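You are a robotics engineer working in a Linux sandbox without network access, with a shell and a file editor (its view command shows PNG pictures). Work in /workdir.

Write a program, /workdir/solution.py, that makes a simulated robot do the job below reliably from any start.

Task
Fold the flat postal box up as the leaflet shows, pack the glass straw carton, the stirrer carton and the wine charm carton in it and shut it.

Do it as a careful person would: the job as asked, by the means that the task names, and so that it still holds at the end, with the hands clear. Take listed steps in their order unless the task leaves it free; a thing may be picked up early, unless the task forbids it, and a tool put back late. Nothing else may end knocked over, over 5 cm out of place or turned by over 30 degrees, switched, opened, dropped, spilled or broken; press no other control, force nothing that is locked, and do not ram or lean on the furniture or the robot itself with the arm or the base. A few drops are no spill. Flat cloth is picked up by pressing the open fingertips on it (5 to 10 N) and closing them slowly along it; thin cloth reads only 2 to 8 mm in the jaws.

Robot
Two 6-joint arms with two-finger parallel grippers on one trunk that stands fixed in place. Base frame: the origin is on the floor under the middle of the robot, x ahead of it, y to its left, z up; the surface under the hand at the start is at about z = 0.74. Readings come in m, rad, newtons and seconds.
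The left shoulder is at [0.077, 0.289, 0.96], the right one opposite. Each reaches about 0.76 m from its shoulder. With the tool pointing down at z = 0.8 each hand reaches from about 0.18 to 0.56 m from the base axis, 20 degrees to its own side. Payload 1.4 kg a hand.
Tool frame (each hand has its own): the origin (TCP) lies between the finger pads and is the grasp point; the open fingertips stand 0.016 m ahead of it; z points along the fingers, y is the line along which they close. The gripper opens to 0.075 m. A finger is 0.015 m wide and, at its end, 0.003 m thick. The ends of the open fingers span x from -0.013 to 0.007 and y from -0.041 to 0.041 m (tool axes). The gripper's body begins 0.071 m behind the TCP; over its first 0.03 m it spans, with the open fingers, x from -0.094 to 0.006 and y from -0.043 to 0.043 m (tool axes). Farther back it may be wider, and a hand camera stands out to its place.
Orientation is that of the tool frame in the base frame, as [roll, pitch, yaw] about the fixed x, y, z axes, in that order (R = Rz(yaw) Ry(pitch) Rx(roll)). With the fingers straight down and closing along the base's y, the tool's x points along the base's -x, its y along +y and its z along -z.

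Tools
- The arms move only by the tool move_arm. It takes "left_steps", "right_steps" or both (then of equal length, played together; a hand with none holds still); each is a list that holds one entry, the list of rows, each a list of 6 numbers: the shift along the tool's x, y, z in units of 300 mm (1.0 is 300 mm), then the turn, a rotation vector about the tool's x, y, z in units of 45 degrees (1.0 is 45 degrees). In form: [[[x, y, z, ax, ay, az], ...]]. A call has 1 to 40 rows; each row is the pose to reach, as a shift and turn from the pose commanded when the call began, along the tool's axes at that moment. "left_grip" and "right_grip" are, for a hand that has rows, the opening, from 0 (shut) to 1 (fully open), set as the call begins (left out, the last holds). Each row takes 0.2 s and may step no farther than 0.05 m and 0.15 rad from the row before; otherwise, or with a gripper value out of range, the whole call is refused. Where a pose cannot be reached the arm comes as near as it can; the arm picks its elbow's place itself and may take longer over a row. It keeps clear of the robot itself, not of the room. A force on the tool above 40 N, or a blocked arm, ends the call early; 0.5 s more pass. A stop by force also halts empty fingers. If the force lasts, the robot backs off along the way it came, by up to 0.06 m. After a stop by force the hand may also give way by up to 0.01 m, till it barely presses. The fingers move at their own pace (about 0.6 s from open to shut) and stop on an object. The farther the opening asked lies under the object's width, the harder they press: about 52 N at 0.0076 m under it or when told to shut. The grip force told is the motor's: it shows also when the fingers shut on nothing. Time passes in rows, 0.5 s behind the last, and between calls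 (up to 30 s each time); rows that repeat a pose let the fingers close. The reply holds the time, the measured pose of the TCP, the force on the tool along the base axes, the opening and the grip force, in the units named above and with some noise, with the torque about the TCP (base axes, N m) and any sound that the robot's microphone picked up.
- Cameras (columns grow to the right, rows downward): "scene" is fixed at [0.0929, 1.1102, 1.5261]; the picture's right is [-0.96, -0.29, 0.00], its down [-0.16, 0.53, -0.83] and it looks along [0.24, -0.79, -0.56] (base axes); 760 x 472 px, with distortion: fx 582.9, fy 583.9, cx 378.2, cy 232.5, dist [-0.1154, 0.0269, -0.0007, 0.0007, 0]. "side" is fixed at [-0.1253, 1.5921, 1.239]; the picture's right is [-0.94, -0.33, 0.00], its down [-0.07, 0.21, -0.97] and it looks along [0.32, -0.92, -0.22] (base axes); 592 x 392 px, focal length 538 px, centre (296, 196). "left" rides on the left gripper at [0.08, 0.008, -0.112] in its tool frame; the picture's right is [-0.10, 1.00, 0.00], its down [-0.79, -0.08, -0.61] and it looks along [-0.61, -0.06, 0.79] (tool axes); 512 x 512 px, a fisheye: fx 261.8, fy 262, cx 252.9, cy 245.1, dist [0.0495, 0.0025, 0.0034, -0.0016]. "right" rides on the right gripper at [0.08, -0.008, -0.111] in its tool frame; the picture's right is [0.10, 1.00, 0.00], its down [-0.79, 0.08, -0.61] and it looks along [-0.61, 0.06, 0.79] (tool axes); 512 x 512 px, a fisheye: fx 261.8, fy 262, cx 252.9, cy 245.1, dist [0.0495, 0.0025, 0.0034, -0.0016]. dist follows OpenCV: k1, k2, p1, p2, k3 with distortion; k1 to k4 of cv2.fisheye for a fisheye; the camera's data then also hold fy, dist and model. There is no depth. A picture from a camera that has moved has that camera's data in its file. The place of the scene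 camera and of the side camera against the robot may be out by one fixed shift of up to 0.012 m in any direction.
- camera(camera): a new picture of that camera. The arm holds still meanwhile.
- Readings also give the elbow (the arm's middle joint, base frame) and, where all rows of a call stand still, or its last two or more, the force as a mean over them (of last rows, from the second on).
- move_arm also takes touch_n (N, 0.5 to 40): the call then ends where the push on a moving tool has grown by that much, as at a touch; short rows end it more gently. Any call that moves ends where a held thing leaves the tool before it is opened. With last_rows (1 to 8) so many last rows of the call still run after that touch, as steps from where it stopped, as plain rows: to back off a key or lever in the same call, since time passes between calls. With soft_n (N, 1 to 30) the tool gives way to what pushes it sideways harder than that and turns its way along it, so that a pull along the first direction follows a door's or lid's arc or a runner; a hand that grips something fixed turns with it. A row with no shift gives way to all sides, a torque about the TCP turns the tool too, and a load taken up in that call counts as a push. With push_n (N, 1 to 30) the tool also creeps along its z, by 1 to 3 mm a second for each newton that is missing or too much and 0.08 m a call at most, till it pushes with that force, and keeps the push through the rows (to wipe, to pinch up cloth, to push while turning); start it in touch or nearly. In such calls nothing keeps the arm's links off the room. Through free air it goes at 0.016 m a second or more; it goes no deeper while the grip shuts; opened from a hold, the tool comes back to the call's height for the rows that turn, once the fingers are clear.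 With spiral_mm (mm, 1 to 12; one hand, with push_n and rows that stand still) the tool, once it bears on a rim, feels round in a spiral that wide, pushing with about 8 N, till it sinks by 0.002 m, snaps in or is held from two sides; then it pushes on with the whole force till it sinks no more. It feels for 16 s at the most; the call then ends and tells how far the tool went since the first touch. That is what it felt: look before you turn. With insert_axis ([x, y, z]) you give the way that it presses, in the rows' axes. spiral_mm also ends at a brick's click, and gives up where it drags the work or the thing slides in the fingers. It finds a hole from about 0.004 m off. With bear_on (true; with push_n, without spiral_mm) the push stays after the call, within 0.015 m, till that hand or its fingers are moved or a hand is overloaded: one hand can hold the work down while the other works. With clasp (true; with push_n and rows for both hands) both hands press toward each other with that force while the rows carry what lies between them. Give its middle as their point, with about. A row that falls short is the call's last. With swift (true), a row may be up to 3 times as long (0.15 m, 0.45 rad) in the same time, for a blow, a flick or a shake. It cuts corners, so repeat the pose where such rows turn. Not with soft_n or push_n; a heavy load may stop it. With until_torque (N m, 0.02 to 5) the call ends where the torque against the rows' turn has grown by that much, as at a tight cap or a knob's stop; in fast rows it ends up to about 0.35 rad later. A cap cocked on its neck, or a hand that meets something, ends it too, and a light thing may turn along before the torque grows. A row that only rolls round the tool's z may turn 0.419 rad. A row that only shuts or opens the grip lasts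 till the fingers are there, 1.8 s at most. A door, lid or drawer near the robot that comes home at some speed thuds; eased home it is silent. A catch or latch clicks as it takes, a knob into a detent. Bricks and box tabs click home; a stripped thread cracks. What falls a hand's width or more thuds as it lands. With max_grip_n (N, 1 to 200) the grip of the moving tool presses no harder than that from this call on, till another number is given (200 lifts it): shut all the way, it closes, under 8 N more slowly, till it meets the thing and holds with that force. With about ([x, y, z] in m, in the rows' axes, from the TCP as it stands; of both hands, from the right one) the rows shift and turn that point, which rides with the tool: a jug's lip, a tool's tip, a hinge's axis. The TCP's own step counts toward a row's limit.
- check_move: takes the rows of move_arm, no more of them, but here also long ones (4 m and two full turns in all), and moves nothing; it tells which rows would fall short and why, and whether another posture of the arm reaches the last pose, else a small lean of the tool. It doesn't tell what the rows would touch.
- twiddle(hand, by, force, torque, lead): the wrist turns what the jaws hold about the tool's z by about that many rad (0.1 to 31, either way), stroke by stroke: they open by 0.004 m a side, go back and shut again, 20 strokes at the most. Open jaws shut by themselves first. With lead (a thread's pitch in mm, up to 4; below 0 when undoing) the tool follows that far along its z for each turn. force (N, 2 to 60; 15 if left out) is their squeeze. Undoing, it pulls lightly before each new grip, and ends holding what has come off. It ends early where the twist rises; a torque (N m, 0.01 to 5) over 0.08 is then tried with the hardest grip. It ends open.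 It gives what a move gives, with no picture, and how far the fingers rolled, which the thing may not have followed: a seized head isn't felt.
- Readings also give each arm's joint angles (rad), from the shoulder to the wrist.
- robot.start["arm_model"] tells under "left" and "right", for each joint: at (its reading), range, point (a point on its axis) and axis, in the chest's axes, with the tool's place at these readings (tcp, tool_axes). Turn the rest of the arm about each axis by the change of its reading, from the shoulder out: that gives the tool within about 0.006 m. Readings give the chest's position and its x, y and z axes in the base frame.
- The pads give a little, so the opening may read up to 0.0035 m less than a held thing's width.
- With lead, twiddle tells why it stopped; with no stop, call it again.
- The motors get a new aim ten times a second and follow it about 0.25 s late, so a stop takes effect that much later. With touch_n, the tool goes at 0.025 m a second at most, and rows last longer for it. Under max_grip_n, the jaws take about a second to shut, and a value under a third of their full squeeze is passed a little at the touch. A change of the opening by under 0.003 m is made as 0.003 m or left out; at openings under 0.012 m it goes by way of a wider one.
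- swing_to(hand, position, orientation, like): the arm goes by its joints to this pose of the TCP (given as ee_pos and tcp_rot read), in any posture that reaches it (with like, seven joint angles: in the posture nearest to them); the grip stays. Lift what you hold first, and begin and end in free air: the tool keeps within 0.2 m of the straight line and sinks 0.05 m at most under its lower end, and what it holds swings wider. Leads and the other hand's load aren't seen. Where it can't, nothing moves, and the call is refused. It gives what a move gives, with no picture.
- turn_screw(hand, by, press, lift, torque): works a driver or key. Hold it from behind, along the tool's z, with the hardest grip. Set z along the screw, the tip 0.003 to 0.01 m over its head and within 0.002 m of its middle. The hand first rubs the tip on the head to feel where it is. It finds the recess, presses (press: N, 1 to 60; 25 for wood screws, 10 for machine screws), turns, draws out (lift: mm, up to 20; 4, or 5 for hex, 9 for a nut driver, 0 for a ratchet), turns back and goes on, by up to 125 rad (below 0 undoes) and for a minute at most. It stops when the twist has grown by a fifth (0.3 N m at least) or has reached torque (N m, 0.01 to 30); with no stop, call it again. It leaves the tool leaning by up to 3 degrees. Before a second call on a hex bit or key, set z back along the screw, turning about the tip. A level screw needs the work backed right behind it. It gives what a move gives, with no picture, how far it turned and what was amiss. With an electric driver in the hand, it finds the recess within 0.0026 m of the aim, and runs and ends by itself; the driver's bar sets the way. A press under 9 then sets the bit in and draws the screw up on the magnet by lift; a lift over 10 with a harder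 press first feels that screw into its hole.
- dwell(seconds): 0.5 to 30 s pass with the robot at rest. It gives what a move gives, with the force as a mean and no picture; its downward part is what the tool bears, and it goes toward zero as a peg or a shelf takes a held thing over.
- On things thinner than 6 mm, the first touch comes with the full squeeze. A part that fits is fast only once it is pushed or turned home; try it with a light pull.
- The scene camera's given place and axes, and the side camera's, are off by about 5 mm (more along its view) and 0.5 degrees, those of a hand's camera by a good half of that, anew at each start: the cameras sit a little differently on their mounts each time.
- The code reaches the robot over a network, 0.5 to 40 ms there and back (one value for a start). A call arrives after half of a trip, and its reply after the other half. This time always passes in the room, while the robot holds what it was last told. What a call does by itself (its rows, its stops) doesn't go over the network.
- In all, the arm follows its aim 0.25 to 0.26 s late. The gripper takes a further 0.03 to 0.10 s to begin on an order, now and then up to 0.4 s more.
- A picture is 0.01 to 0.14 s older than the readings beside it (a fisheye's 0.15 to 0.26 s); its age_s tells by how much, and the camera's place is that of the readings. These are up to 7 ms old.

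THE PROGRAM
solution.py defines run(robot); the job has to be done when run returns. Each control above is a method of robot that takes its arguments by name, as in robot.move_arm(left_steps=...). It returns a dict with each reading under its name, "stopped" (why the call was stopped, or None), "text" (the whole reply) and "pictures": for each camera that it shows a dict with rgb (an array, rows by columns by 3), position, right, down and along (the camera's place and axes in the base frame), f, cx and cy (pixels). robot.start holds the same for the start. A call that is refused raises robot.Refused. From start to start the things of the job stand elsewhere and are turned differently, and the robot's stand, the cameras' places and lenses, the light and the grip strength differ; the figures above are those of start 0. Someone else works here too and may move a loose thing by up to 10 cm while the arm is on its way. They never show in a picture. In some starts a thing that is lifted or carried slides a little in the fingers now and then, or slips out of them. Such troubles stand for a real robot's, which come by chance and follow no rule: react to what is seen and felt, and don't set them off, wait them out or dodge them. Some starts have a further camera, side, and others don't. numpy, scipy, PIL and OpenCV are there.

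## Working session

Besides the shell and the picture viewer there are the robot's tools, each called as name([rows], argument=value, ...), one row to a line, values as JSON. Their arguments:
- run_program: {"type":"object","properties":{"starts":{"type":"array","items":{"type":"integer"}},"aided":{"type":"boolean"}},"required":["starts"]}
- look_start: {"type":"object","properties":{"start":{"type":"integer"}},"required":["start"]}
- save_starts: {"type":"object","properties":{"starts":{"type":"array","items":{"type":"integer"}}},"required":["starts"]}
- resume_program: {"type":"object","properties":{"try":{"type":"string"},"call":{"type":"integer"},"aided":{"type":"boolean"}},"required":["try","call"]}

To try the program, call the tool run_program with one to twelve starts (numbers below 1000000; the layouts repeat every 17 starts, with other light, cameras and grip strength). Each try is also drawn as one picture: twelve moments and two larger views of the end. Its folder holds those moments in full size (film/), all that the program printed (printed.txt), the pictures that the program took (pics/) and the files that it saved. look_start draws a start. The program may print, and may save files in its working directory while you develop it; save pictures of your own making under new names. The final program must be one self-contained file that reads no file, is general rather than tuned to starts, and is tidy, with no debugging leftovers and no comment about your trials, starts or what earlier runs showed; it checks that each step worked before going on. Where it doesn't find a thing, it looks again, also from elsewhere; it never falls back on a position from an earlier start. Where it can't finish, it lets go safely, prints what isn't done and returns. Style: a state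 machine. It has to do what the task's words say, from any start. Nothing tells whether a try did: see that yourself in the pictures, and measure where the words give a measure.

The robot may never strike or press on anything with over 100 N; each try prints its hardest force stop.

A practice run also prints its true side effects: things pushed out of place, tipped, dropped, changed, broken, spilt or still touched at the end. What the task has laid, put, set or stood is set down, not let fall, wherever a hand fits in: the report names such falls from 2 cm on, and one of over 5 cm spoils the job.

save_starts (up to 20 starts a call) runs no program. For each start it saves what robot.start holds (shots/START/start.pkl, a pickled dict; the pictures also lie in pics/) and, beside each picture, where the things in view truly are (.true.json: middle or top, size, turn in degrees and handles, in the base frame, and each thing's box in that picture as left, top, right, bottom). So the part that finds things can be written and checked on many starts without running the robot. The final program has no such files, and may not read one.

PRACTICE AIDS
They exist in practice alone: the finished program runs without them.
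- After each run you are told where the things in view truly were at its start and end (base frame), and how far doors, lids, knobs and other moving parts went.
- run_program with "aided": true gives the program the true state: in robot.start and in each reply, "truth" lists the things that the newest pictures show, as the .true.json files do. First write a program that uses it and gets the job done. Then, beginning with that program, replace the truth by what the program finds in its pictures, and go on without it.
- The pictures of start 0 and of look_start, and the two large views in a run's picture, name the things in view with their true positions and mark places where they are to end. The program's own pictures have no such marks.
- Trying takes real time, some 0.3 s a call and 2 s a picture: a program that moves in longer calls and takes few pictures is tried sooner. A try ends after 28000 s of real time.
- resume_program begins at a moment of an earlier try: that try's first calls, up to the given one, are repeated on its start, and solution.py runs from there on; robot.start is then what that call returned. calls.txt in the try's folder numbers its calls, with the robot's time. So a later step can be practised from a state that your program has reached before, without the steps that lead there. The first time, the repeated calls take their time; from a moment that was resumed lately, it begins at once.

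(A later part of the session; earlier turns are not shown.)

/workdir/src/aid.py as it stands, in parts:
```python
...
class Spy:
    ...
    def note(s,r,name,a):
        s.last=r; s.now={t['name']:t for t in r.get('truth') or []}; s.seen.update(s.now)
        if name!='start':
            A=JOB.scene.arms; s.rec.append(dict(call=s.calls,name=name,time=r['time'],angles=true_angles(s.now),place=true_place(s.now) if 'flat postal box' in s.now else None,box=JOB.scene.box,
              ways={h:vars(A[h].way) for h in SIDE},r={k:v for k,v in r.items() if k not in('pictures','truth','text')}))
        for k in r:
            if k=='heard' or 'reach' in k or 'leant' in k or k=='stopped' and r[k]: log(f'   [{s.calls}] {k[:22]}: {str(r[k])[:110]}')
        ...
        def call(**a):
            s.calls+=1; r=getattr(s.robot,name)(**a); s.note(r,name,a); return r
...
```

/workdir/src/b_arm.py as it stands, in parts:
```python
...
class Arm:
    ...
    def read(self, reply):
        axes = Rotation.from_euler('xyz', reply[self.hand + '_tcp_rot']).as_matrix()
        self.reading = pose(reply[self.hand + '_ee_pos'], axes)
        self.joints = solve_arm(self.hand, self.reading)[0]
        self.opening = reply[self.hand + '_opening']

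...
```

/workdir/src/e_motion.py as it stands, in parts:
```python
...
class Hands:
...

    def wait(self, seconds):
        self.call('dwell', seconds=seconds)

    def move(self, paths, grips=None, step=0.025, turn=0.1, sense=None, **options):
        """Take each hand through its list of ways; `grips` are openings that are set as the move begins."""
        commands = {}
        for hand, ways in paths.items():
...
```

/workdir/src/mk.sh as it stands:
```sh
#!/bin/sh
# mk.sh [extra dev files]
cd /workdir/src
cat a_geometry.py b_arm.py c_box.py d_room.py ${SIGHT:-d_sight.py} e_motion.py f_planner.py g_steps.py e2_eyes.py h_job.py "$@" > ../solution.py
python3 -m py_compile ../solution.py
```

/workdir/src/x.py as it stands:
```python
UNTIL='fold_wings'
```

run_program(starts=[0,13,9], aided=true)

```text
start 0: the program ran to its end; ended at 5 s after 3 calls; force stops 0; side effects: none; picture: runs/083_start0/film.png
truly, at the start (base frame, m): flat postal box middle [0.393, 0.166, 0.741], turned -92.0 degrees; glass straw carton middle [0.25, -0.158, 0.753], turned 71.0 degrees; flat postal box inside top [0.395, 0.166, 0.743], turned -92.0 degrees; stirrer carton middle [0.319, -0.185, 0.753], turned 68.0 degrees; wine charm carton middle [0.387, -0.213, 0.754], turned 65.0 degrees; white order tray middle [0.319, -0.185, 0.746], turned 68.0 degrees; flat postal box front wall middle [0.29, 0.169, 0.741], turned to -0.0 degrees (shut 90.0, open 0.0); flat postal box wall top middle [0.26, 0.17, 0.741], turned to -0.0 degrees (shut 90.0, open 0.0); flat postal box right front ear middle [0.287, 0.041, 0.741], turned to -0.0 degrees (shut 90.0, open 0.0); flat postal box inner wall middle [0.231, 0.171, 0.741], turned to 0.0 degrees (shut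 90.0, open 0.0); flat postal box right side middle [0.39, 0.038, 0.741], turned to 0.0 degrees (shut 90.0, open 0.0); flat postal box left front ear middle [0.295, 0.297, 0.741], turned to -0.0 degrees (shut 90.0, open 0.0); flat postal box back wall middle [0.497, 0.162, 0.741], turned to -0.0 degrees (shut 90.0, open 0.0); flat postal box left side middle [0.397, 0.294, 0.741], turned to 0.0 degrees (shut 90.0, open 0.0); flat postal box right back ear middle [0.492, 0.035, 0.741], turned to 0.0 degrees (shut 90.0, open 0.0); flat postal box left back ear middle [0.5, 0.29, 0.741], turned to 0.0 degrees (shut 90.0, open 0.0)
truly, at the end (base frame, m): flat postal box middle [0.393, 0.166, 0.741], turned -92.0 degrees; glass straw carton middle [0.25, -0.158, 0.753], turned 71.0 degrees; flat postal box inside top [0.395, 0.166, 0.743], turned -92.0 degrees; stirrer carton middle [0.319, -0.185, 0.753], turned 68.0 degrees; wine charm carton middle [0.387, -0.213, 0.754], turned 65.0 degrees; white order tray middle [0.319, -0.185, 0.746], turned 68.0 degrees; flat postal box left front ear middle [0.295, 0.297, 0.741], turned to -0.0 degrees (shut 90.0, open 0.0); flat postal box left side middle [0.397, 0.294, 0.741], turned to 0.0 degrees (shut 90.0, open 0.0); flat postal box left back ear middle [0.5, 0.29, 0.741], turned to 0.0 degrees (shut 90.0, open 0.0); flat postal box right side middle [0.39, 0.038, 0.741], turned to 0.0 degrees (shut 90.0, open 0.0); flat postal box right front ear middle [0.287, 0.041, 0.741], turned to -0.0 degrees (shut 90.0, open 0.0); flat postal box front wall middle [0.29, 0.169, 0.741], turned to -0.0 degrees (shut 90.0, open 0.0); flat postal box wall top middle [0.26, 0.17, 0.741], turned to -0.0 degrees (shut 90.0, open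 0.0); flat postal box inner wall middle [0.231, 0.171, 0.741], turned to 0.0 degrees (shut 90.0, open 0.0); flat postal box right back ear middle [0.492, 0.035, 0.741], turned to 0.0 degrees (shut 90.0, open 0.0); flat postal box back wall middle [0.497, 0.162, 0.741], turned to -0.0 degrees (shut 90.0, open 0.0)
truly, parts that move: flat postal box front wall turns from 90 (shut) to 0 (open) degrees: -0 at the start, -0 to -0 on the way, -0 at the end; flat postal box wall top turns from 90 (shut) to 0 (open) degrees: -0 at the start, -0 to -0 on the way, -0 at the end; flat postal box right front ear turns from 90 (shut) to 0 (open) degrees: -0 at the start, -0 to -0 on the way, -0 at the end; flat postal box inner wall turns from 90 (shut) to 0 (open) degrees: 0 at the start, 0 to 0 on the way, 0 at the end; flat postal box right side turns from 90 (shut) to 0 (open) degrees: 0 at the start, 0 to 0 on the way, 0 at the end; flat postal box left front ear turns from 90 (shut) to 0 (open) degrees: -0 at the start, -0 to -0 on the way, -0 at the end; flat postal box back wall turns from 90 (shut) to 0 (open) degrees: -0 at the start, -0 to -0 on the way, -0 at the end; flat postal box left side turns from 90 (shut) to 0 (open) degrees: 0 at the start, 0 to 0 on the way, 0 at the end

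start 13: the program ran to its end; ended at 6 s after 3 calls; force stops 0; side effects: none; picture: runs/083_start13/film.png
truly, at the start (base frame, m): flat postal box middle [0.418, 0.089, 0.741], turned -91.0 degrees; glass straw carton middle [0.461, -0.272, 0.753], turned -100.0 degrees; flat postal box inside top [0.42, 0.089, 0.743], turned -91.0 degrees; stirrer carton middle [0.388, -0.255, 0.753], turned -103.0 degrees; wine charm carton middle [0.317, -0.239, 0.754], turned -106.0 degrees; flat postal box inner wall middle [0.256, 0.093, 0.741], turned to 0.0 degrees (shut 90.0, open 0.0); flat postal box wall top middle [0.285, 0.092, 0.741], turned to -0.0 degrees (shut 90.0, open 0.0); flat postal box front wall middle [0.315, 0.091, 0.741], turned to -0.0 degrees (shut 90.0, open 0.0); flat postal box right front ear middle [0.313, -0.037, 0.741], turned to -0.0 degrees (shut 90.0, open 0.0); flat postal box right side middle [0.416, -0.039, 0.741], turned to 0.0 degrees (shut 90.0, open 0.0); white order tray middle [0.388, -0.255, 0.746], turned -103.0 degrees; flat postal box left front ear middle [0.318, 0.219, 0.741], turned to -0.0 degrees (shut 90.0, open 0.0); flat postal box left side middle [0.421, 0.217, 0.741], turned to 0.0 degrees (shut 90.0, open 0.0); flat postal box back wall middle [0.522, 0.087, 0.741], turned to -0.0 degrees (shut 90.0, open 0.0); flat postal box right back ear middle [0.518, -0.041, 0.741], turned to 0.0 degrees (shut 90.0, open 0.0); flat postal box left back ear middle [0.524, 0.215, 0.741], turned to 0.0 degrees (shut 90.0, open 0.0)
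truly, at the end (base frame, m): flat postal box middle [0.418, 0.089, 0.741], turned -91.0 degrees; glass straw carton middle [0.461, -0.272, 0.753], turned -100.0 degrees; flat postal box inside top [0.42, 0.089, 0.743], turned -91.0 degrees; stirrer carton middle [0.388, -0.255, 0.753], turned -103.0 degrees; wine charm carton middle [0.317, -0.239, 0.754], turned -106.0 degrees; flat postal box left front ear middle [0.318, 0.219, 0.741], turned to -0.0 degrees (shut 90.0, open 0.0); white order tray middle [0.388, -0.255, 0.746], turned -103.0 degrees; flat postal box right front ear middle [0.313, -0.037, 0.741], turned to -0.0 degrees (shut 90.0, open 0.0); flat postal box left side middle [0.421, 0.217, 0.741], turned to 0.0 degrees (shut 90.0, open 0.0); flat postal box right side middle [0.416, -0.039, 0.741], turned to 0.0 degrees (shut 90.0, open 0.0); flat postal box left back ear middle [0.524, 0.215, 0.741], turned to 0.0 degrees (shut 90.0, open 0.0); flat postal box front wall middle [0.315, 0.091, 0.741], turned to -0.0 degrees (shut 90.0, open 0.0); flat postal box wall top middle [0.285, 0.092, 0.741], turned to -0.0 degrees (shut 90.0, open 0.0); flat postal box right back ear middle [0.518, -0.041, 0.741], turned to 0.0 degrees (shut 90.0, open 0.0); flat postal box inner wall middle [0.256, 0.093, 0.741], turned to 0.0 degrees (shut 90.0, open 0.0); duster middle [0.532, 0.645, 0.76], its own corners [[0.591, 0.668, 0.741], [0.651, 0.613, 0.764], [0.456, 0.598, 0.741], [0.532, 0.745, 0.741]], 23% lying open
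truly, parts that move: flat postal box inner wall turns from 90 (shut) to 0 (open) degrees: 0 at the start, 0 to 0 on the way, 0 at the end; flat postal box wall top turns from 90 (shut) to 0 (open) degrees: -0 at the start, -0 to -0 on the way, -0 at the end; flat postal box front wall turns from 90 (shut) to 0 (open) degrees: -0 at the start, -0 to -0 on the way, -0 at the end; flat postal box right front ear turns from 90 (shut) to 0 (open) degrees: -0 at the start, -0 to -0 on the way, -0 at the end; flat postal box right side turns from 90 (shut) to 0 (open) degrees: 0 at the start, 0 to 0 on the way, 0 at the end; flat postal box left front ear turns from 90 (shut) to 0 (open) degrees: -0 at the start, -0 to -0 on the way, -0 at the end; flat postal box left side turns from 90 (shut) to 0 (open) degrees: 0 at the start, 0 to 0 on the way, 0 at the end; flat postal box back wall turns from 90 (shut) to 0 (open) degrees: -0 at the start, -0 to -0 on the way, -0 at the end

start 9: the program ran to its end; ended at 6 s after 3 calls; force stops 0; side effects: none; picture: runs/083_start9/film.png
truly, at the start (base frame, m): flat postal box middle [0.425, 0.162, 0.741], turned -11.0 degrees; glass straw carton middle [0.324, -0.163, 0.753], turned 88.0 degrees; flat postal box inside top [0.425, 0.164, 0.743], turned -11.0 degrees; stirrer carton middle [0.399, -0.17, 0.753], turned 85.0 degrees; wine charm carton middle [0.472, -0.176, 0.754], turned 82.0 degrees; white order tray middle [0.399, -0.17, 0.746], turned 85.0 degrees; flat postal box inner wall middle [0.393, 0.003, 0.741], turned to 0.0 degrees (shut 90.0, open 0.0); flat postal box wall top middle [0.399, 0.032, 0.741], turned to -0.0 degrees (shut 90.0, open 0.0); flat postal box left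 front ear middle [0.279, 0.086, 0.741], turned to -0.0 degrees (shut 90.0, open 0.0); flat postal box front wall middle [0.405, 0.061, 0.741], turned to -0.0 degrees (shut 90.0, open 0.0); flat postal box left side middle [0.299, 0.187, 0.741], turned to 0.0 degrees (shut 90.0, open 0.0); flat postal box right front ear middle [0.531, 0.037, 0.741], turned to -0.0 degrees (shut 90.0, open 0.0); flat postal box left back ear middle [0.319, 0.288, 0.741], turned to 0.0 degrees (shut 90.0, open 0.0); flat postal box back wall middle [0.444, 0.264, 0.741], turned to -0.0 degrees (shut 90.0, open 0.0); flat postal box right side middle [0.55, 0.138, 0.741], turned to 0.0 degrees (shut 90.0, open 0.0); flat postal box left lid wing middle [0.349, 0.386, 0.741], turned to 0.0 degrees (shut 90.0, open 0.0)
truly, at the end (base frame, m): flat postal box middle [0.425, 0.162, 0.741], turned -11.0 degrees; glass straw carton middle [0.324, -0.163, 0.753], turned 88.0 degrees; flat postal box inside top [0.425, 0.164, 0.743], turned -11.0 degrees; stirrer carton middle [0.399, -0.17, 0.753], turned 85.0 degrees; wine charm carton middle [0.472, -0.176, 0.754], turned 82.0 degrees; white order tray middle [0.399, -0.17, 0.746], turned 85.0 degrees; flat postal box left lid wing middle [0.349, 0.386, 0.741], turned to 0.0 degrees (shut 90.0, open 0.0); flat postal box inner wall middle [0.393, 0.003, 0.741], turned to 0.0 degrees (shut 90.0, open 0.0); flat postal box left back ear middle [0.319, 0.288, 0.741], turned to 0.0 degrees (shut 90.0, open 0.0); flat postal box wall top middle [0.399, 0.032, 0.741], turned to -0.0 degrees (shut 90.0, open 0.0); flat postal box lid middle [0.463, 0.36, 0.741], turned to 0.0 degrees (shut 90.0, open 0.0); flat postal box front wall middle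 [0.405, 0.061, 0.741], turned to -0.0 degrees (shut 90.0, open 0.0); flat postal box left front ear middle [0.279, 0.086, 0.741], turned to -0.0 degrees (shut 90.0, open 0.0); flat postal box back wall middle [0.444, 0.264, 0.741], turned to -0.0 degrees (shut 90.0, open 0.0); flat postal box lid flap middle [0.481, 0.452, 0.741], turned to 0.0 degrees (shut 90.0, open 0.0); flat postal box left side middle [0.299, 0.187, 0.741], turned to 0.0 degrees (shut 90.0, open 0.0)
truly, parts that move: flat postal box inner wall turns from 90 (shut) to 0 (open) degrees: 0 at the start, 0 to 0 on the way, 0 at the end; flat postal box wall top turns from 90 (shut) to 0 (open) degrees: -0 at the start, -0 to -0 on the way, -0 at the end; flat postal box left front ear turns from 90 (shut) to 0 (open) degrees: -0 at the start, -0 to -0 on the way, -0 at the end; flat postal box front wall turns from 90 (shut) to 0 (open) degrees: -0 at the start, -0 to -0 on the way, -0 at the end; flat postal box left side turns from 90 (shut) to 0 (open) degrees: 0 at the start, 0 to 0 on the way, 0 at the end; flat postal box right front ear turns from 90 (shut) to 0 (open) degrees: -0 at the start, -0 to -0 on the way, -0 at the end; flat postal box left back ear turns from 90 (shut) to 0 (open) degrees: 0 at the start, 0 to 0 on the way, 0 at the end; flat postal box back wall turns from 90 (shut) to 0 (open) degrees: -0 at the start, -0 to -0 on the way, -0 at the end
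```

```bash
cd /workdir; cat runs/083_start0/log.txt; cat runs/083_start0/printed.txt | head -20; cat runs/083_start0/calls.txt
```

```text
~~~~~~~~^^
  File "solution.py", line 1382, in survey
    self.look(hand)
    ~~~~~~~~~^^^^^^
  File "solution.py", line 1340, in look
    return self.scene.see(camera, self.hands.call('camera', camera=camera)['pictures'][camera])
                                  ~~~~~~~~~~~~~~~^^^^^^^^^^^^^^^^^^^^^^^^^
  File "solution.py", line 523, in call
    reply = getattr(self.robot, control)(**arguments)
  File "solution.py", line 1785, in call
    s.calls+=1; r=getattr(s.robot,name)(**a); s.note(r,name,a); return r
                                              ~~~~~~^^^^^^^^^^
  File "solution.py", line 1779, in note
    A=JOB.scene.arms; s.rec.append(dict(call=s.calls,name=name,time=r['time'],angles=true_angles(s.now),place=true_place(s.now) if 'flat postal box' in s.now else None,box=JOB.scene.box,
                                                                    ~^^^^^^^^
KeyError: 'time'

end [3] t=5 cpu=1 
1 4.3 s move_arm
2 5.1 s swing_to
3 5.1 s camera
```

```bash
cd /workdir/src; python3 - <<'E'
import re
s=open('e_motion.py').read()
s=s.replace("""    def wait(self, seconds):
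        self.call('dwell', seconds=seconds)
""","""    def wait(self, seconds):
        self.call('dwell', seconds=seconds)

    def picture(self, camera):
        return self.robot.camera(camera=camera)['pictures'][camera]
""")
open('e_motion.py','w').write(s)
s=open('e2_eyes.py').read()
s=s.replace("self.hands.call('camera', camera=camera)['pictures'][camera]","self.hands.picture(camera)")
open('e2_eyes.py','w').write(s)
s=open('aid.py').read()
s=s.replace("if name!='start':","if name not in ('start','camera'):")
open('aid.py','w').write(s)
E
SIGHT=stub.py ./mk.sh truth.py ../dev/calfix.py aid.py x.py; cat ../dev/cam.py; cat ../dev/fit.py
```

```text
import numpy as np, cv2
class Cam:
    def __init__(s,p):
        s.rgb=p.get('rgb'); s.pos=np.array(p['position'],float)
        R=np.array([p['right'],p['down'],p['along']],float); u,_,vt=np.linalg.svd(R); s.R=u@vt
        s.f=np.array([p['f'],p.get('fy',p['f'])]); s.c=np.array([p['cx'],p['cy']])
        s.model=p.get('model','pinhole'); s.dist=np.array(p.get('dist',[0]*5),float)
    def project(s,P):
        X=(np.asarray(P,float)-s.pos)@s.R.T
        k=s.dist
        if s.model=='fisheye':
            r=np.hypot(X[...,0],X[...,1])+1e-12; t=np.arctan2(r,X[...,2]); t2=t*t
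            xy=X[...,:2]*(t*(1+t2*(k[0]+t2*(k[1]+t2*(k[2]+t2*k[3]))))/r)[...,None]
        else:
            z=np.maximum(X[...,2],1e-3); x=np.clip(X[...,0]/z,-1.5,1.5); y=np.clip(X[...,1]/z,-1.5,1.5); r2=x*x+y*y
            g=1+r2*(k[0]+r2*(k[1]+r2*k[4]))
            xy=np.stack([x*g+2*k[2]*x*y+k[3]*(r2+2*x*x),y*g+k[2]*(r2+2*y*y)+2*k[3]*x*y],-1)
        return xy*s.f+s.c
    def rays(s,uv):
        uv=np.asarray(uv,float); xy=(uv-s.c)/s.f; k=s.dist
        if s.model=='fisheye':
            td=np.linalg.norm(xy,axis=-1)+1e-12; t=td.copy()
            for _ in range(10):
                t2=t*t; t=td/(1+t2*(k[0]+t2*(k[1]+t2*(k[2]+t2*k[3]))))
            d=np.concatenate([xy*(np.sin(t)/td)[...,None],np.cos(t)[...,None]],-1)
        else:
            x0,y0=xy[...,0],xy[...,1]; x,y=x0,y0
            for _ in range(10):
                r2=x*x+y*y; g=1+r2*(k[0]+r2*(k[1]+r2*k[4]))
                x,y=(x0-2*k[2]*x*y-k[3]*(r2+2*x*x))/g,(y0-k[2]*(r2+2*y*y)-2*k[3]*x*y)/g
            d=np.stack([x,y,np.ones_like(x)],-1); d/=np.linalg.norm(d,axis=-1,keepdims=True)
        return d@s.R
    def on_plane(s,uv,z):
        d=s.rays(uv); return s.pos+d*((z-s.pos[2])/d[...,2])[...,None]
from scipy.ndimage import gaussian_filter1d
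# ---- straight pieces of the flat blank that show in a picture
def flat_lines():
    half=[(-0.188,0),(-0.188,0.040),(-0.191,0.042),(-0.191,0.072),(-0.188,0.074),(-0.188,0.0975),(-0.1363,0.0985),None,
          (-0.132,0.1035),(-0.132,0.1425),(-0.112,0.1535),(-0.0732,0.1535),(-0.0732,0.1548),(0.0732,0.1548),(0.0732,0.1535),(0.112,0.1535),(0.132,0.1425),(0.132,0.108),None,
          (0.143,0.112),(0.156,0.125),(0.171,0.135),(0.187,0.142),(0.249,0.142),(0.266,0.097),None,(0.273,0.090),(0.318,0.078),(0.318,0)]
    L=[(a,b,0) for a,b in zip(half,half[1:]) if a and b and np.hypot(a[0]-b[0],a[1]-b[1])>0.01]
    L+=[((u,0),(u,v),1) for u,v in ((-0.0766,0.034),(0.0766,0.098),(0.1297,0.095),(0.273,0.088),(-0.133,0.096))]
    L+=[((-0.07,0.1015),(0.07,0.1015),1),((0.138,0.097),(0.264,0.097),1),((-0.0732,0.106),(-0.0732,0.15),1),((0.0732,0.106),(0.0732,0.15),1)]
    L+=[((b[0],-b[1]),(a[0],-a[1]),k) for a,b,k in L]
    A=[];Bb=[];K=[]
    for a,b,k in L:
        a,b=np.array(a),np.array(b); n=max(1,int(round(np.linalg.norm(b-a)/0.016)))
        for i in range(n): A.append(a+(b-a)*(i+0.1)/n); Bb.append(a+(b-a)*(i+0.9)/n); K.append(k)
    return np.array(A),np.array(Bb),np.array(K)
FA,FB,FK=flat_lines()
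def features(rgb):
    im=rgb.astype(np.float32)+3; L=np.log(im); lum=np.log(im.mean(2))
    s=cv2.GaussianBlur(L,(0,0),1.0); rg=s[...,0]-s[...,1]; gb=s[...,1]-s[...,2]
    ok=((s[...,0]-s[...,2]>0.25)&(rg>0.06)&(rg<0.5)&(gb<0.75)&(s.mean(2)>np.log(45))).astype(np.uint8)
    ok=cv2.morphologyEx(ok,cv2.MORPH_CLOSE,np.ones((5,5),np.uint8)); ok=cv2.erode(ok,np.ones((5,5),np.uint8))
    return np.dstack([lum,L[...,0]-L[...,1],L[...,1]-L[...,2],ok.astype(np.float32)])
def profiles(feat,pa,pb,R,step=0.5):
    t=pb-pa; n=np.stack([t[:,1],-t[:,0]],-1); n/=np.linalg.norm(n,axis=1,keepdims=True)+1e-9
    off=np.arange(-R,R+1e-6,step); s=np.linspace(0,1,7)
    uv=(pa[:,None,None]+t[:,None,None]*s[None,:,None,None]+n[:,None,None]*off[None,None,:,None]).astype(np.float32)
    uv=uv.reshape(-1,len(off),2)
    p=cv2.remap(feat,uv[...,0],uv[...,1],cv2.INTER_LINEAR).reshape(len(pa),7,len(off),4)
    return p.mean(1),n,off
def flat_response(cam,feat,B,R):
    out=np.stack([-(FB-FA)[:,1],(FB-FA)[:,0]],-1); out/=np.linalg.norm(out,axis=1,keepdims=True)
    c=app(inv(B),cam.pos); facing=((c[:2]-FA)*out).sum(1)>0
    w=np.where((FK==0)&facing,CARD/2,CARD)
    a,b=np.c_[FA,w],np.c_[FB,w]; mid=(a+b)/2
    pa,pb=cam.project(app(B,a)),cam.project(app(B,b))
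    p,n,off=profiles(feat,pa,pb,R)
    px=((cam.project(app(B,mid+np.c_[out,0*w]*0.001))-cam.project(app(B,mid)))*n).sum(1)
    ok=p[...,3]>0.99
    step=gaussian_filter1d(p[...,1],2.4,axis=1,order=1)*2.4*2.5*np.sign(px)[:,None]
    r=np.tanh(step/0.05)
    for lo,hi,s in ((0,0.6,2.4),(0.6,1.1,3.6),(1.1,2,6),(2,99,10)):
        m=(FK==1)&(np.abs(px)>=lo)&(np.abs(px)<hi)
        if m.any(): r[m]=np.tanh(gaussian_filter1d(p[m,:,0],s,axis=1,order=2,truncate=5)*s*s/0.04)
    return mid,n,off,np.where(ok,r,0),ok,px
def moved(B,d,about):
    R=rotvec(d[3:6]); return pose(about+d[:3]-R@about,R)@B
def climb(J,off,resp,sigma,rng,rounds=5,n=500):
    """the change of the parameters under which the pieces, moved by J, meet the most response"""
    idx=np.arange(len(J)); mean=np.zeros(len(sigma)); Lc=np.diag(sigma); st=off[1]-off[0]
    for k in range(rounds):
        d=mean+rng.standard_normal((n,len(sigma)))@Lc.T; d[0]=mean
        spread=np.sqrt(np.median(((J@Lc)**2).sum(1))); blur=max(0.5,0.22*spread)
        r=gaussian_filter1d(np.maximum(resp,0)**2,blur/st,axis=1,mode='constant')*np.sqrt(1+(blur/1.5)**2)
        i=np.clip(np.rint((d@J.T-off[0])/st).astype(int),0,len(off)-1)
        sc=r[idx,i].sum(1)-0.5*((d/sigma)**2).sum(1)
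        top=d[np.argsort(-sc)[:n//16]]; mean=top[:n//40].mean(0)
        Lc=np.linalg.cholesky(0.8*np.cov(top.T)+0.08*Lc@Lc.T)
    return mean
def peaks(off,resp,centre,win):
    g=resp*np.exp(-0.5*((off[None]-centre[:,None])/win)**2); i=np.clip(g.argmax(1),1,len(off)-2); k=np.arange(len(i))
    for _ in range(4): i=np.clip(i+np.argmax(np.stack([resp[k,i-1],resp[k,i]+1e-9,resp[k,i+1]]),0)-1,1,len(off)-2)
    a,b,c=resp[k,i-1],resp[k,i],resp[k,i+1]
    return off[i]+np.clip(0.5*(a-c)/np.minimum(a-2*b+c,-1e-6),-1,1)*(off[1]-off[0]),b
def fit_flat(cam,B,sigma,about,seed=0):
    feat=features(cam.rgb); rng=np.random.default_rng(seed); sigma=np.array(sigma); B0=B
    def lin(B,R):
        mid,n,off,resp,ok,px=flat_response(cam,feat,B,R); p0=cam.project(app(B,mid))
        J=np.stack([((cam.project(app(moved(B,e*1e-4,about),mid))-p0)*n).sum(1)/1e-4 for e in np.eye(6)],1)
        return J,off,resp,ok,px
    for R,sc in ((45,1),(20,0.35),(10,0.12)):
        J,off,resp,ok,px=lin(B,R); m=ok.any(1)
        B=moved(B,climb(J[m],off,resp[m],sigma*sc,rng),about)
    for win in (3,2,1.5,1.5):
        J,off,resp,ok,px=lin(B,16); e,s=peaks(off,resp,np.zeros(len(J)),win); seen=ok[:,len(off)//2]
        d=np.zeros(6)
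        for _ in range(4):
            w=seen*np.clip(s,0,1)**2/(1+((e-J@d)/0.8)**2)**2/0.5**2
            H=J.T@(J*w[:,None])+np.diag(1/sigma**2); d=np.linalg.solve(H,J.T@(w*e))
        B=moved(B,d,about)
    good=seen&(s>0.25)&(np.abs(e-J@d)<1.5)
    return B,H,good.sum(),seen.sum(),np.where(good,(e-J@d)/px,np.nan)
```

run_program(starts=[0,9], aided=true)

```text
start 0: the program ran to its end; ended at 1234 s after 710 calls; force stops 0; side effects: none; picture: runs/084_start0/film.png
truly, at the start (base frame, m): flat postal box middle [0.393, 0.166, 0.741], turned -92.0 degrees; glass straw carton middle [0.25, -0.158, 0.753], turned 71.0 degrees; flat postal box inside top [0.395, 0.166, 0.743], turned -92.0 degrees; stirrer carton middle [0.319, -0.185, 0.753], turned 68.0 degrees; wine charm carton middle [0.387, -0.213, 0.754], turned 65.0 degrees; white order tray middle [0.319, -0.185, 0.746], turned 68.0 degrees; flat postal box front wall middle [0.29, 0.169, 0.741], turned to -0.0 degrees (shut 90.0, open 0.0); flat postal box wall top middle [0.26, 0.17, 0.741], turned to -0.0 degrees (shut 90.0, open 0.0); flat postal box right front ear middle [0.287, 0.041, 0.741], turned to -0.0 degrees (shut 90.0, open 0.0); flat postal box inner wall middle [0.231, 0.171, 0.741], turned to 0.0 degrees (shut 90.0, open 0.0); flat postal box right side middle [0.39, 0.038, 0.741], turned to 0.0 degrees (shut 90.0, open 0.0); flat postal box left front ear middle [0.295, 0.297, 0.741], turned to -0.0 degrees (shut 90.0, open 0.0); flat postal box back wall middle [0.497, 0.162, 0.741], turned to -0.0 degrees (shut 90.0, open 0.0); flat postal box left side middle [0.397, 0.294, 0.741], turned to 0.0 degrees (shut 90.0, open 0.0); flat postal box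 right back ear middle [0.492, 0.035, 0.741], turned to 0.0 degrees (shut 90.0, open 0.0); flat postal box left back ear middle [0.5, 0.29, 0.741], turned to 0.0 degrees (shut 90.0, open 0.0)
truly, at the end (base frame, m): flat postal box middle [0.382, 0.227, 0.742], turned 3.0 degrees; glass straw carton middle [0.25, -0.158, 0.753], turned 71.0 degrees; flat postal box inside top [0.382, 0.229, 0.743], turned 3.0 degrees; stirrer carton middle [0.319, -0.185, 0.753], turned 68.0 degrees; wine charm carton middle [0.387, -0.213, 0.754], turned 65.0 degrees; flat postal box left front ear middle [0.314, 0.152, 0.768], turned to 94.7 degrees (shut 90.0, open 0.0); flat postal box inner wall middle [0.391, 0.065, 0.742], turned to 0.1 degrees (shut 90.0, open 0.0); flat postal box wall top middle [0.389, 0.094, 0.742], turned to 0.6 degrees (shut 90.0, open 0.0); flat postal box front wall middle [0.388, 0.124, 0.742], turned to -0.0 degrees (shut 90.0, open 0.0); flat postal box right front ear middle [0.458, 0.16, 0.767], turned to 94.5 degrees (shut 90.0, open 0.0); flat postal box left side middle [0.281, 0.222, 0.768], turned to 90.2 degrees (shut 90.0, open 0.0); white order tray middle [0.319, -0.185, 0.746], turned 68.0 degrees; flat postal box right side middle [0.483, 0.232, 0.768], turned to 91.6 degrees (shut 90.0, open 0.0); flat postal box left back ear middle [0.307, 0.294, 0.768], turned to 94.5 degrees (shut 90.0, open 0.0); flat postal box right back ear middle [0.45, 0.301, 0.767], turned to 95.3 degrees (shut 90.0, open 0.0); flat postal box back wall middle [0.377, 0.33, 0.741], turned to 0.0 degrees (shut 90.0, open 0.0)
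truly, parts that move: flat postal box front wall turns from 90 (shut) to 0 (open) degrees: -0 at the start, -2.2 to 0.4 on the way, -0 at the end; flat postal box wall top turns from 90 (shut) to 0 (open) degrees: -0 at the start, -0.3 to 13 on the way, 0.6 at the end; flat postal box right front ear turns from 90 (shut) to 0 (open) degrees: -0 at the start, -74.7 to 160.5 on the way, 94.5 at the end; flat postal box inner wall turns from 90 (shut) to 0 (open) degrees: 0 at the start, -0.4 to 12.7 on the way, 0.1 at the end; flat postal box right side turns from 90 (shut) to 0 (open) degrees: 0 at the start, 0 to 160 on the way, 91.6 at the end; flat postal box left front ear turns from 90 (shut) to 0 (open) degrees: -0 at the start, -71.4 to 160.8 on the way, 94.7 at the end; flat postal box back wall turns from 90 (shut) to 0 (open) degrees: -0 at the start, -0.6 to 0.6 on the way, 0 at the end; flat postal box left side turns from 90 (shut) to 0 (open) degrees: 0 at the start, 0 to 159 on the way, 90.2 at the end

start 9: the program ran to its end; ended at 226 s after 132 calls; force stops 1, the hardest at 40 N; side effects: postal box left side is still touched; picture: runs/084_start9/film.png
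truly, at the start (base frame, m): flat postal box middle [0.425, 0.162, 0.741], turned -11.0 degrees; glass straw carton middle [0.324, -0.163, 0.753], turned 88.0 degrees; flat postal box inside top [0.425, 0.164, 0.743], turned -11.0 degrees; stirrer carton middle [0.399, -0.17, 0.753], turned 85.0 degrees; wine charm carton middle [0.472, -0.176, 0.754], turned 82.0 degrees; white order tray middle [0.399, -0.17, 0.746], turned 85.0 degrees; flat postal box inner wall middle [0.393, 0.003, 0.741], turned to 0.0 degrees (shut 90.0, open 0.0); flat postal box wall top middle [0.399, 0.032, 0.741], turned to -0.0 degrees (shut 90.0, open 0.0); flat postal box left front ear middle [0.279, 0.086, 0.741], turned to -0.0 degrees (shut 90.0, open 0.0); flat postal box front wall middle [0.405, 0.061, 0.741], turned to -0.0 degrees (shut 90.0, open 0.0); flat postal box left side middle [0.299, 0.187, 0.741], turned to 0.0 degrees (shut 90.0, open 0.0); flat postal box right front ear middle [0.531, 0.037, 0.741], turned to -0.0 degrees (shut 90.0, open 0.0); flat postal box left back ear middle [0.319, 0.288, 0.741], turned to 0.0 degrees (shut 90.0, open 0.0); flat postal box back wall middle [0.444, 0.264, 0.741], turned to -0.0 degrees (shut 90.0, open 0.0); flat postal box right side middle [0.55, 0.138, 0.741], turned to 0.0 degrees (shut 90.0, open 0.0); flat postal box left lid wing middle [0.349, 0.386, 0.741], turned to 0.0 degrees (shut 90.0, open 0.0)
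truly, at the end (base frame, m): flat postal box middle [0.437, 0.161, 0.741], turned -11.0 degrees; glass straw carton middle [0.324, -0.163, 0.753], turned 88.0 degrees; flat postal box inside top [0.437, 0.163, 0.743], turned -11.0 degrees; stirrer carton middle [0.399, -0.17, 0.753], turned 85.0 degrees; wine charm carton middle [0.472, -0.176, 0.754], turned 82.0 degrees; flat postal box left side middle [0.313, 0.185, 0.752], turned to 23.3 degrees (shut 90.0, open 0.0); flat postal box left back ear middle [0.333, 0.286, 0.752], turned to 0.0 degrees (shut 90.0, open 0.0); flat postal box left front ear middle [0.294, 0.084, 0.752], turned to -0.1 degrees (shut 90.0, open 0.0); flat postal box back wall middle [0.456, 0.262, 0.741], turned to -0.0 degrees (shut 90.0, open 0.0); flat postal box front wall middle [0.417, 0.06, 0.742], turned to 0.4 degrees (shut 90.0, open 0.0); flat postal box wall top middle [0.411, 0.03, 0.742], turned to -0.1 degrees (shut 90.0, open 0.0); flat postal box left lid wing middle [0.36, 0.384, 0.741], turned to 0.1 degrees (shut 90.0, open 0.0); flat postal box inner wall middle [0.406, 0.002, 0.742], turned to -0.1 degrees (shut 90.0, open 0.0); flat postal box lid middle [0.475, 0.359, 0.741], turned to 0.0 degrees (shut 90.0, open 0.0); flat postal box right side middle [0.563, 0.137, 0.742], turned to 0.1 degrees (shut 90.0, open 0.0); white order tray middle [0.399, -0.17, 0.746], turned 85.0 degrees
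truly, parts that move: flat postal box inner wall turns from 90 (shut) to 0 (open) degrees: 0 at the start, -0.1 to 0 on the way, -0.1 at the end; flat postal box wall top turns from 90 (shut) to 0 (open) degrees: -0 at the start, -0.1 to -0 on the way, -0.1 at the end; flat postal box left front ear turns from 90 (shut) to 0 (open) degrees: -0 at the start, -0.1 to -0 on the way, -0.1 at the end; flat postal box front wall turns from 90 (shut) to 0 (open) degrees: -0 at the start, -0 to 0.5 on the way, 0.4 at the end; flat postal box left side turns from 90 (shut) to 0 (open) degrees: 0 at the start, 0 to 47.2 on the way, 23.3 at the end; flat postal box right front ear turns from 90 (shut) to 0 (open) degrees: -0 at the start, -0 to 0.2 on the way, 0.2 at the end; flat postal box left back ear turns from 90 (shut) to 0 (open) degrees: 0 at the start, 0 to 0.1 on the way, 0 at the end; flat postal box back wall turns from 90 (shut) to 0 (open) degrees: -0 at the start, -0 to 0.2 on the way, -0 at the end
```

```bash
cd /workdir; cat runs/084_start0/log.txt; cat runs/084_start9/log.txt
```

```text
[6] t=7 cpu=2 lifting side_l
  plan 2.00 left z[-0. -0. -1.] share 1.0  at [ 0.393  0.166 -1.938]
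  -> side_l^29 | true side_l=11 | seen side_l=11
[25] t=39 cpu=3 lifting side_l
  plan 2.00 left z[-0. -0. -1.] share 1.0  at [ 0.393  0.167 -1.938]
  -> side_l^37 | true side_l=16 | seen side_l=16
[44] t=75 cpu=5 lifting side_l
  plan 2.00 left z[-0. -0. -1.] share 1.0  at [ 0.394  0.166 -1.938]
  -> side_l^43 | true side_l=20 | seen side_l=20
[63] t=110 cpu=6 lifting side_l
  plan 2.00 left z[ 0. -0. -1.] share 1.0  at [ 0.394  0.167 -2.08 ]
  -> side_l^40 | true side_l=21 | seen side_l=21
[81] t=141 cpu=8 lifting side_l
  plan 2.00 left z[-0. -0. -1.] share 1.0  at [ 0.394  0.163 -1.754]
  -> side_l^40 | true side_l=21 | seen side_l=21
[98] t=171 cpu=9 lifting side_l
  plan 2.00 left z[-0. -0. -1.] share 1.0  at [ 0.394  0.163 -1.758]
  -> side_l^46 | true side_l=23 | seen side_l=23
[117] t=204 cpu=10 lifting side_l
  plan 2.00 left z[-0. -0. -1.] share 1.0  at [ 0.395  0.158 -1.442]
  -> side_l^51 | true side_l=24 | seen side_l=24
[136] t=236 cpu=11 bending side_l
  plan 1.75 left z[-0.  -0.8 -0.6] share 1.0  at [ 0.395  0.154 -1.124]
  -> side_l^109 | true side_l=63 | seen side_l=63
[153] t=274 cpu=11 lifting side_r
  plan 2.00 left z[ 0.  0. -1.] share 1.0  at [ 0.398  0.153 -0.811]
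  -> side_r^20 | true side_r=4 | seen side_r=4
[176] t=314 cpu=12 lifting side_r
  plan 2.00 left z[ 0.  0. -1.] share 1.0  at [ 0.398  0.16  -0.811]
  -> side_r^32 | true side_r=13 | seen side_r=13
[199] t=351 cpu=13 lifting side_r
  plan 2.00 left z[ 0.  0. -1.] share 1.0  at [ 0.398  0.16  -0.811]
  -> side_r^40 | true side_r=18 | seen side_r=18
[222] t=388 cpu=13 folding side_r
  plan 1.97 right z[ 0.   0.5 -0.8] share 1.0 hold [0.   0.01] 1.0 at [ 0.398  0.159 -0.631]
  -> side_r^160 | true side_r=92 | seen side_r=92
[271] t=446 cpu=15 folding side_l
  plan 1.80 left z[ 0.  -0.5 -0.8] share 1.0 hold [-0.05 -0.01] 1.0 at [ 0.398  0.159 -0.631]
  -> side_l^159 | true side_l=90 | seen side_l=90
[312] t=496 cpu=17 bending ear_lf
[312] t=496 cpu=18 sliding the box
  slid toward [ 0.41  0.17 82.  ] now [ 0.409  0.17  81.781]
  plan 1.45 left z[-0.2  0.2 -1. ] share 1.0 hold [-0.16  0.  ] 1.0 at [ 0.409  0.17  81.781]
  -> ear_lf^161 | true ear_lf=96 | seen ear_lf=96
[350] t=582 cpu=20 bending ear_rf
[350] t=582 cpu=21 sliding the box
  slid toward [ 0.385  0.145 58.   ] now [ 0.384  0.146 58.557]
  plan 1.31 right z[-0. -0. -1.] share 1.0 hold [0.05 0.  ] 1.0 at [ 0.384  0.146 58.557]
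  -> ear_rf^115 | true ear_rf=67 | seen ear_rf=67
[390] t=668 cpu=23 bending ear_rf
  plan 1.38 left z[ 0.1 -0.2 -1. ] share 1.0 hold [-0.16 -0.06] 1.0 at [ 0.384  0.146 58.628]
  -> ear_rf^160 | true ear_rf=95 | seen ear_rf=95
[414] t=723 cpu=24 bending ear_lb
  plan 1.83 left z[-0.  0. -1.] share 1.0 hold [-0.16  0.  ] 1.0 at [ 0.385  0.149 59.121]
  -> ear_lb^161 | true ear_lb=96 | seen ear_lb=96
[439] t=782 cpu=26 bending ear_rb
[439] t=782 cpu=27 sliding the box
  slid toward [ 0.385  0.145 94.   ] now [ 0.385  0.144 93.883]
  plan 1.44 left z[-0.2  0.1 -1. ] share 1.0 hold [-0.16  0.  ] 1.0 at [ 0.385  0.144 93.883]
  -> ear_rb^162 | true ear_rb=96 | seen ear_rb=96
[480] t=869 cpu=29 lifting inner
  plan 1.83 left z[ 0.  -0.2 -1. ] share 1.0  at [ 0.389  0.145 92.568]
  -> top^12 inner^12 | true top=1 inner=-0 | seen top=1 inner=-0
[503] t=907 cpu=30 lifting inner
  plan 1.82 left z[ 0.  -0.2 -1. ] share 1.0  at [ 0.388  0.154 92.747]
  -> top^13 inner^13 | true top=0 inner=0 | seen top=0 inner=0
[526] t=943 cpu=30 lifting inner
  plan 1.82 left z[ 0.  -0.2 -1. ] share 1.0  at [ 0.388  0.158 92.747]
  -> top^12 inner^12 | true top=0 inner=-0 | seen top=0 inner=-0
[549] t=980 cpu=31 lifting inner
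  plan 1.82 left z[ 0.  -0.2 -1. ] share 1.0  at [ 0.387  0.165 92.892]
  -> top^11 inner^12 | true top=0 inner=-0 | seen top=0 inner=-0
[572] t=1017 cpu=31 lifting inner
  plan 1.81 left z[ 0.  -0.2 -1. ] share 1.0  at [ 0.386  0.176 93.072]
  -> top^12 inner^12 | true top=1 inner=0 | seen top=1 inner=0
[595] t=1053 cpu=32 lifting inner
  plan 1.81 left z[ 0.  -0.2 -1. ] share 1.0  at [ 0.386  0.182 93.198]
  -> top^13 inner^13 | true top=0 inner=0 | seen top=0 inner=0
[618] t=1090 cpu=33 lifting inner
  plan 1.81 left z[ 0.  -0.2 -1. ] share 1.0  at [ 0.385  0.187 92.927]
  -> top^11 inner^11 | true top=1 inner=0 | seen top=1 inner=0
[641] t=1126 cpu=33 lifting inner
  plan 1.81 left z[ 0.  -0.2 -1. ] share 1.0  at [ 0.385  0.199 92.927]
  -> top^13 inner^12 | true top=1 inner=-0 | seen top=1 inner=-0
[664] t=1162 cpu=34 lifting inner
  plan 1.81 left z[ 0.  -0.2 -1. ] share 1.0  at [ 0.384  0.21  92.883]
  -> top^11 inner^11 | true top=0 inner=-0 | seen top=0 inner=-0
[687] t=1198 cpu=34 lifting inner
  plan 1.81 left z[ 0.  -0.2 -1. ] share 1.0  at [ 0.383  0.222 93.062]
  -> top^13 inner^13 | true top=1 inner=0 | seen top=1 inner=0
[710] t=1234 cpu=35 lifting inner
Traceback (most recent call last):
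  File "solution.py", line 1843, in run
    experiment(job) if 'experiment' in globals() else job.run()
                                                      ~~~~~~~^^
  File "solution.py", line 1489, in run
    state = state()
  File "solution.py", line 1810, in g
    r=f(self,*a,**k)
  File "solution.py", line 1441, in fold_front
    self.lift_edge('inner')
    ~~~~~~~~~~~~~~^^^^^^^^^
  File "solution.py", line 1577, in lift_edge
    self.count(f'lifting {name}', 10)
    ~~~~~~~~~~^^^^^^^^^^^^^^^^^^^^^^^
  File "solution.py", line 1810, in g
    r=f(self,*a,**k)
  File "solution.py", line 1496, in count
    raise Trouble(f'{what} did not work')
<run_path>.Trouble: lifting inner did not work

end [710] t=1234 cpu=35 ear_rf=94 side_r=92 ear_lf=95 side_l=90 ear_rb=95 ear_lb=94
[6] t=8 cpu=2 lifting side_l
  plan 2.00 left z[-0. -0. -1.] share 1.0  at [ 0.425  0.162 78.991]
  -> side_l^24 | true side_l=8 | seen side_l=8
[25] t=42 cpu=3 lifting side_l
  plan 2.00 left z[-0. -0. -1.] share 1.0  at [ 0.425  0.163 78.991]
  -> side_l^30 | true side_l=12 | seen side_l=12
[44] t=76 cpu=5 lifting side_l
  plan 2.00 left z[ 0. -0. -1.] share 1.0  at [ 0.428  0.162 78.965]
  -> side_l^38 | true side_l=17 | seen side_l=17
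[63] t=109 cpu=6 lifting side_l
  plan 2.00 left z[-0. -0. -1.] share 1.0  at [ 0.428  0.162 78.831]
  -> side_l^42 | true side_l=20 | seen side_l=20
[82] t=142 cpu=7 lifting side_l
  plan 2.00 left z[-0. -0. -1.] share 1.0  at [ 0.43   0.162 78.69 ]
  -> side_l^42 | true side_l=20 | seen side_l=20
[100] t=172 cpu=8 lifting side_l
  plan 2.00 left z[ 0. -0. -1.] share 1.0  at [ 0.432  0.162 78.655]
  -> side_l^47 | true side_l=23 | seen side_l=23
[119] t=205 cpu=10 lifting side_l
  plan 2.00 left z[ 0. -0. -1.] share 1.0  at [ 0.433  0.162 78.655]
   [132] stopped: stopped in row 1 (left hand): the force on the tool passed its limit at 40 N (the readings are from after the 
^^
  File "solution.py", line 1572, in make_handle
    self.lift_edge(name)
    ~~~~~~~~~~~~~~^^^^^^
  File "solution.py", line 1593, in lift_edge
    hands.move({hand: [way(roll, opening, 24 * plan.worker.share, up, pull)]}, {hand: 0},
    ~~~~~~~~~~^^^^^^^^^^^^^^^^^^^^^^^^^^^^^^^^^^^^^^^^^^^^^^^^^^^^^^^^^^^^^^^^^^^^^^^^^^^
               max_grip_n=11 + 0.4 * (count % 2))
               ^^^^^^^^^^^^^^^^^^^^^^^^^^^^^^^^^^
  File "solution.py", line 547, in move
    self.play(commands, grips or {}, options)
    ~~~~~~~~~^^^^^^^^^^^^^^^^^^^^^^^^^^^^^^^^
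  File "solution.py", line 571, in play
    self.check(reply)
    ~~~~~~~~~~^^^^^^^
  File "solution.py", line 579, in check
    raise Trouble(reply['stopped'])
<run_path>.Trouble: stopped in row 1 (left hand): the force on the tool passed its limit at 40 N (the readings are from after the stop); the commanded pose is now the measured one

end [132] t=226 cpu=10 side_l=23
```

```bash
cd /workdir/dev; ls; grep -n "def " ops.py plan.py | head -80
```

```text
arm.py
cal1.pkl
cal1.py
cal2.py
cal3.py
cal4.py
cal5.py
cal6.py
calfix.py
cam.py
e1.py
fit.py
hw.py
hw2.py
kin.py
lg.sh
mk.sh
model.py
off.py
ops.py
ortho.py
plan.py
plot.py
show.py
space.py
t1.py
t10.py
t11.py
t12.py
t13.py
t14.py
t15.py
t16.py
t17.py
t2.py
t3.py
t4.py
t5.py
t6.py
t7.py
t8.py
t9.py
util.py
view.py
ops.py:3:    def __init__(s,b): s.b=b; s.world=World(np.eye(4)); s.seen={}; s.rng=np.random.default_rng(0); s.world.ang=b.ang
ops.py:4:    def look(s):
ops.py:11:    def arm_balls(s,h):
ops.py:13:    def route(s,h,goal,opening):
ops.py:15:        def room(q):
ops.py:19:        def path(via):
ops.py:27:        def raised(w,d):
ops.py:37:    def travel(s,h,goal,grip=None,**kw):
ops.py:42:    def park(s,h): s.travel(h,PARK[h])
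ops.py:43:    def done(s,c,k):
ops.py:45:    def press(s,h,w,force,grip=0):
ops.py:47:    def lift(s,h,z=0.06):
ops.py:49:    def begin(s,pair,tag,grip=0):
ops.py:57:    def arc(s,name,angles,radial):
ops.py:60:    def raise_edge(s,name):
ops.py:63:        def seat(push):
ops.py:68:        def prime():
ops.py:75:        def lift(first,last):
ops.py:94:    def now(s,d=0): return "/".join(f"{s.b.angles.get(n,np.nan):.{d}f}" for n in s.watch)
ops.py:95:    def sweep(s,name):
ops.py:98:        def angle(p): d=app(inv(B),p)-crease; return np.degrees(np.arctan2(d[2],d@hinge(name,{})[1]))%360
ops.py:107:    def raise_lid(s):
ops.py:111:    def set_panel(s,name,target):
ops.py:115:    def bend_lid(s):
ops.py:119:    def squeeze(s):
ops.py:131:    def shut(s):
ops.py:139:    def arrange(s,plan,poses,walls='LR',least=0.):
ops.py:145:    def slide(s,goal,walls):
ops.py:150:    def turn_ear(s,name):
ops.py:157:    def follow(s,h,ways,axes,grips=None,step=0.008,slip=1.):
ops.py:170:    def turn(s,h,ways,normals,step=0.006,keep=0.6,most=8.):
ops.py:173:        def path(x):
ops.py:188:    def normals(s,name,angles): return [s.world.B[:3,:3]@hinge(name,a)[2] for a in angles]
ops.py:189:    def roll_front(s):
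ops.py:196:    def take(s,c):
ops.py:198:    def leave(s,c):
ops.py:200:    def sweep_lid(s,bend):
ops.py:205:    def turn_lid(s,name,top=108):
ops.py:212:    def raise_flap(s):
ops.py:219:    def jaw_lift(s,name,top=56,G=11,N=24,A=6):
ops.py:227:            def state():
ops.py:243:    def tuck(s):
ops.py:251:    def horn(s):
plan.py:7:def hinge(name,ang):
plan.py:11:def against(name,ang,spot,R,force=0.):
plan.py:17:def grab(R,inward):
plan.py:22:def bite(R,inward,gap):
plan.py:26:def leans(azimuth,turns=(0,-25,25,-50,50),tilts=(32,42)):
plan.py:28:def sweep_leans(azimuth,gap):
plan.py:31:def edge_leans(azimuth):
plan.py:38:def stances(world,options,touch,enough=10):
plan.py:48:    def __init__(s,world,h,steps,merit=0.,touch=()):
plan.py:60:    def score(s,room=1.): return min(s.room,room,0.02)*50+s.merit-(5 if min(s.room,room)<0.003 else 0)
plan.py:61:def strength(h,w,direction=-UP):
plan.py:65:def holders(world,h,spots,states,force):
plan.py:76:def best(cands): return max(cands,key=Stance.score)
plan.py:77:def best_pair(workers,holders_of,line=None):
plan.py:90:def heading(B): return np.degrees(np.arctan2(B[1,0],B[0,0]))
plan.py:92:    def __init__(s,B,ang={},things=()): s.B,s.ang,s.things,s.cache=B,dict(ang),list(things),{}
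plan.py:93:    def panels(s,ang={},skip=()):
plan.py:99:    def lying(s): return [n for n,T in panel_poses(s.ang).items() if T[2,2]>0.99]
plan.py:104:def spots_for(name):
plan.py:109:def side_spots(name):
plan.py:112:def pad_leans(inward):
plan.py:121:def edge_lifts(world,name):
plan.py:132:    def steps(spot,R,at):
plan.py:140:def behind(name,ang,spot,R,force):
plan.py:148:def fold_steps(name,spot,R,rest,stages):
plan.py:157:def sweeps(world,name):
plan.py:166:def lid_raises(world):
plan.py:168:    def steps(name,flip,lead,lag,top):
plan.py:181:def panel_sets(world,name,target):
plan.py:183:    def steps(spot,slant,flip):
plan.py:195:def wing_squeezes(world):
plan.py:197:    def steps(name,R):
plan.py:206:    def hand(name,h):
plan.py:211:    def score(p):
plan.py:215:def lid_shuts(world):
plan.py:220:def rim_holders(world,h,states,force,vs=(-0.06,0,0.06)):
plan.py:227:def ear_turns(world,name):
```

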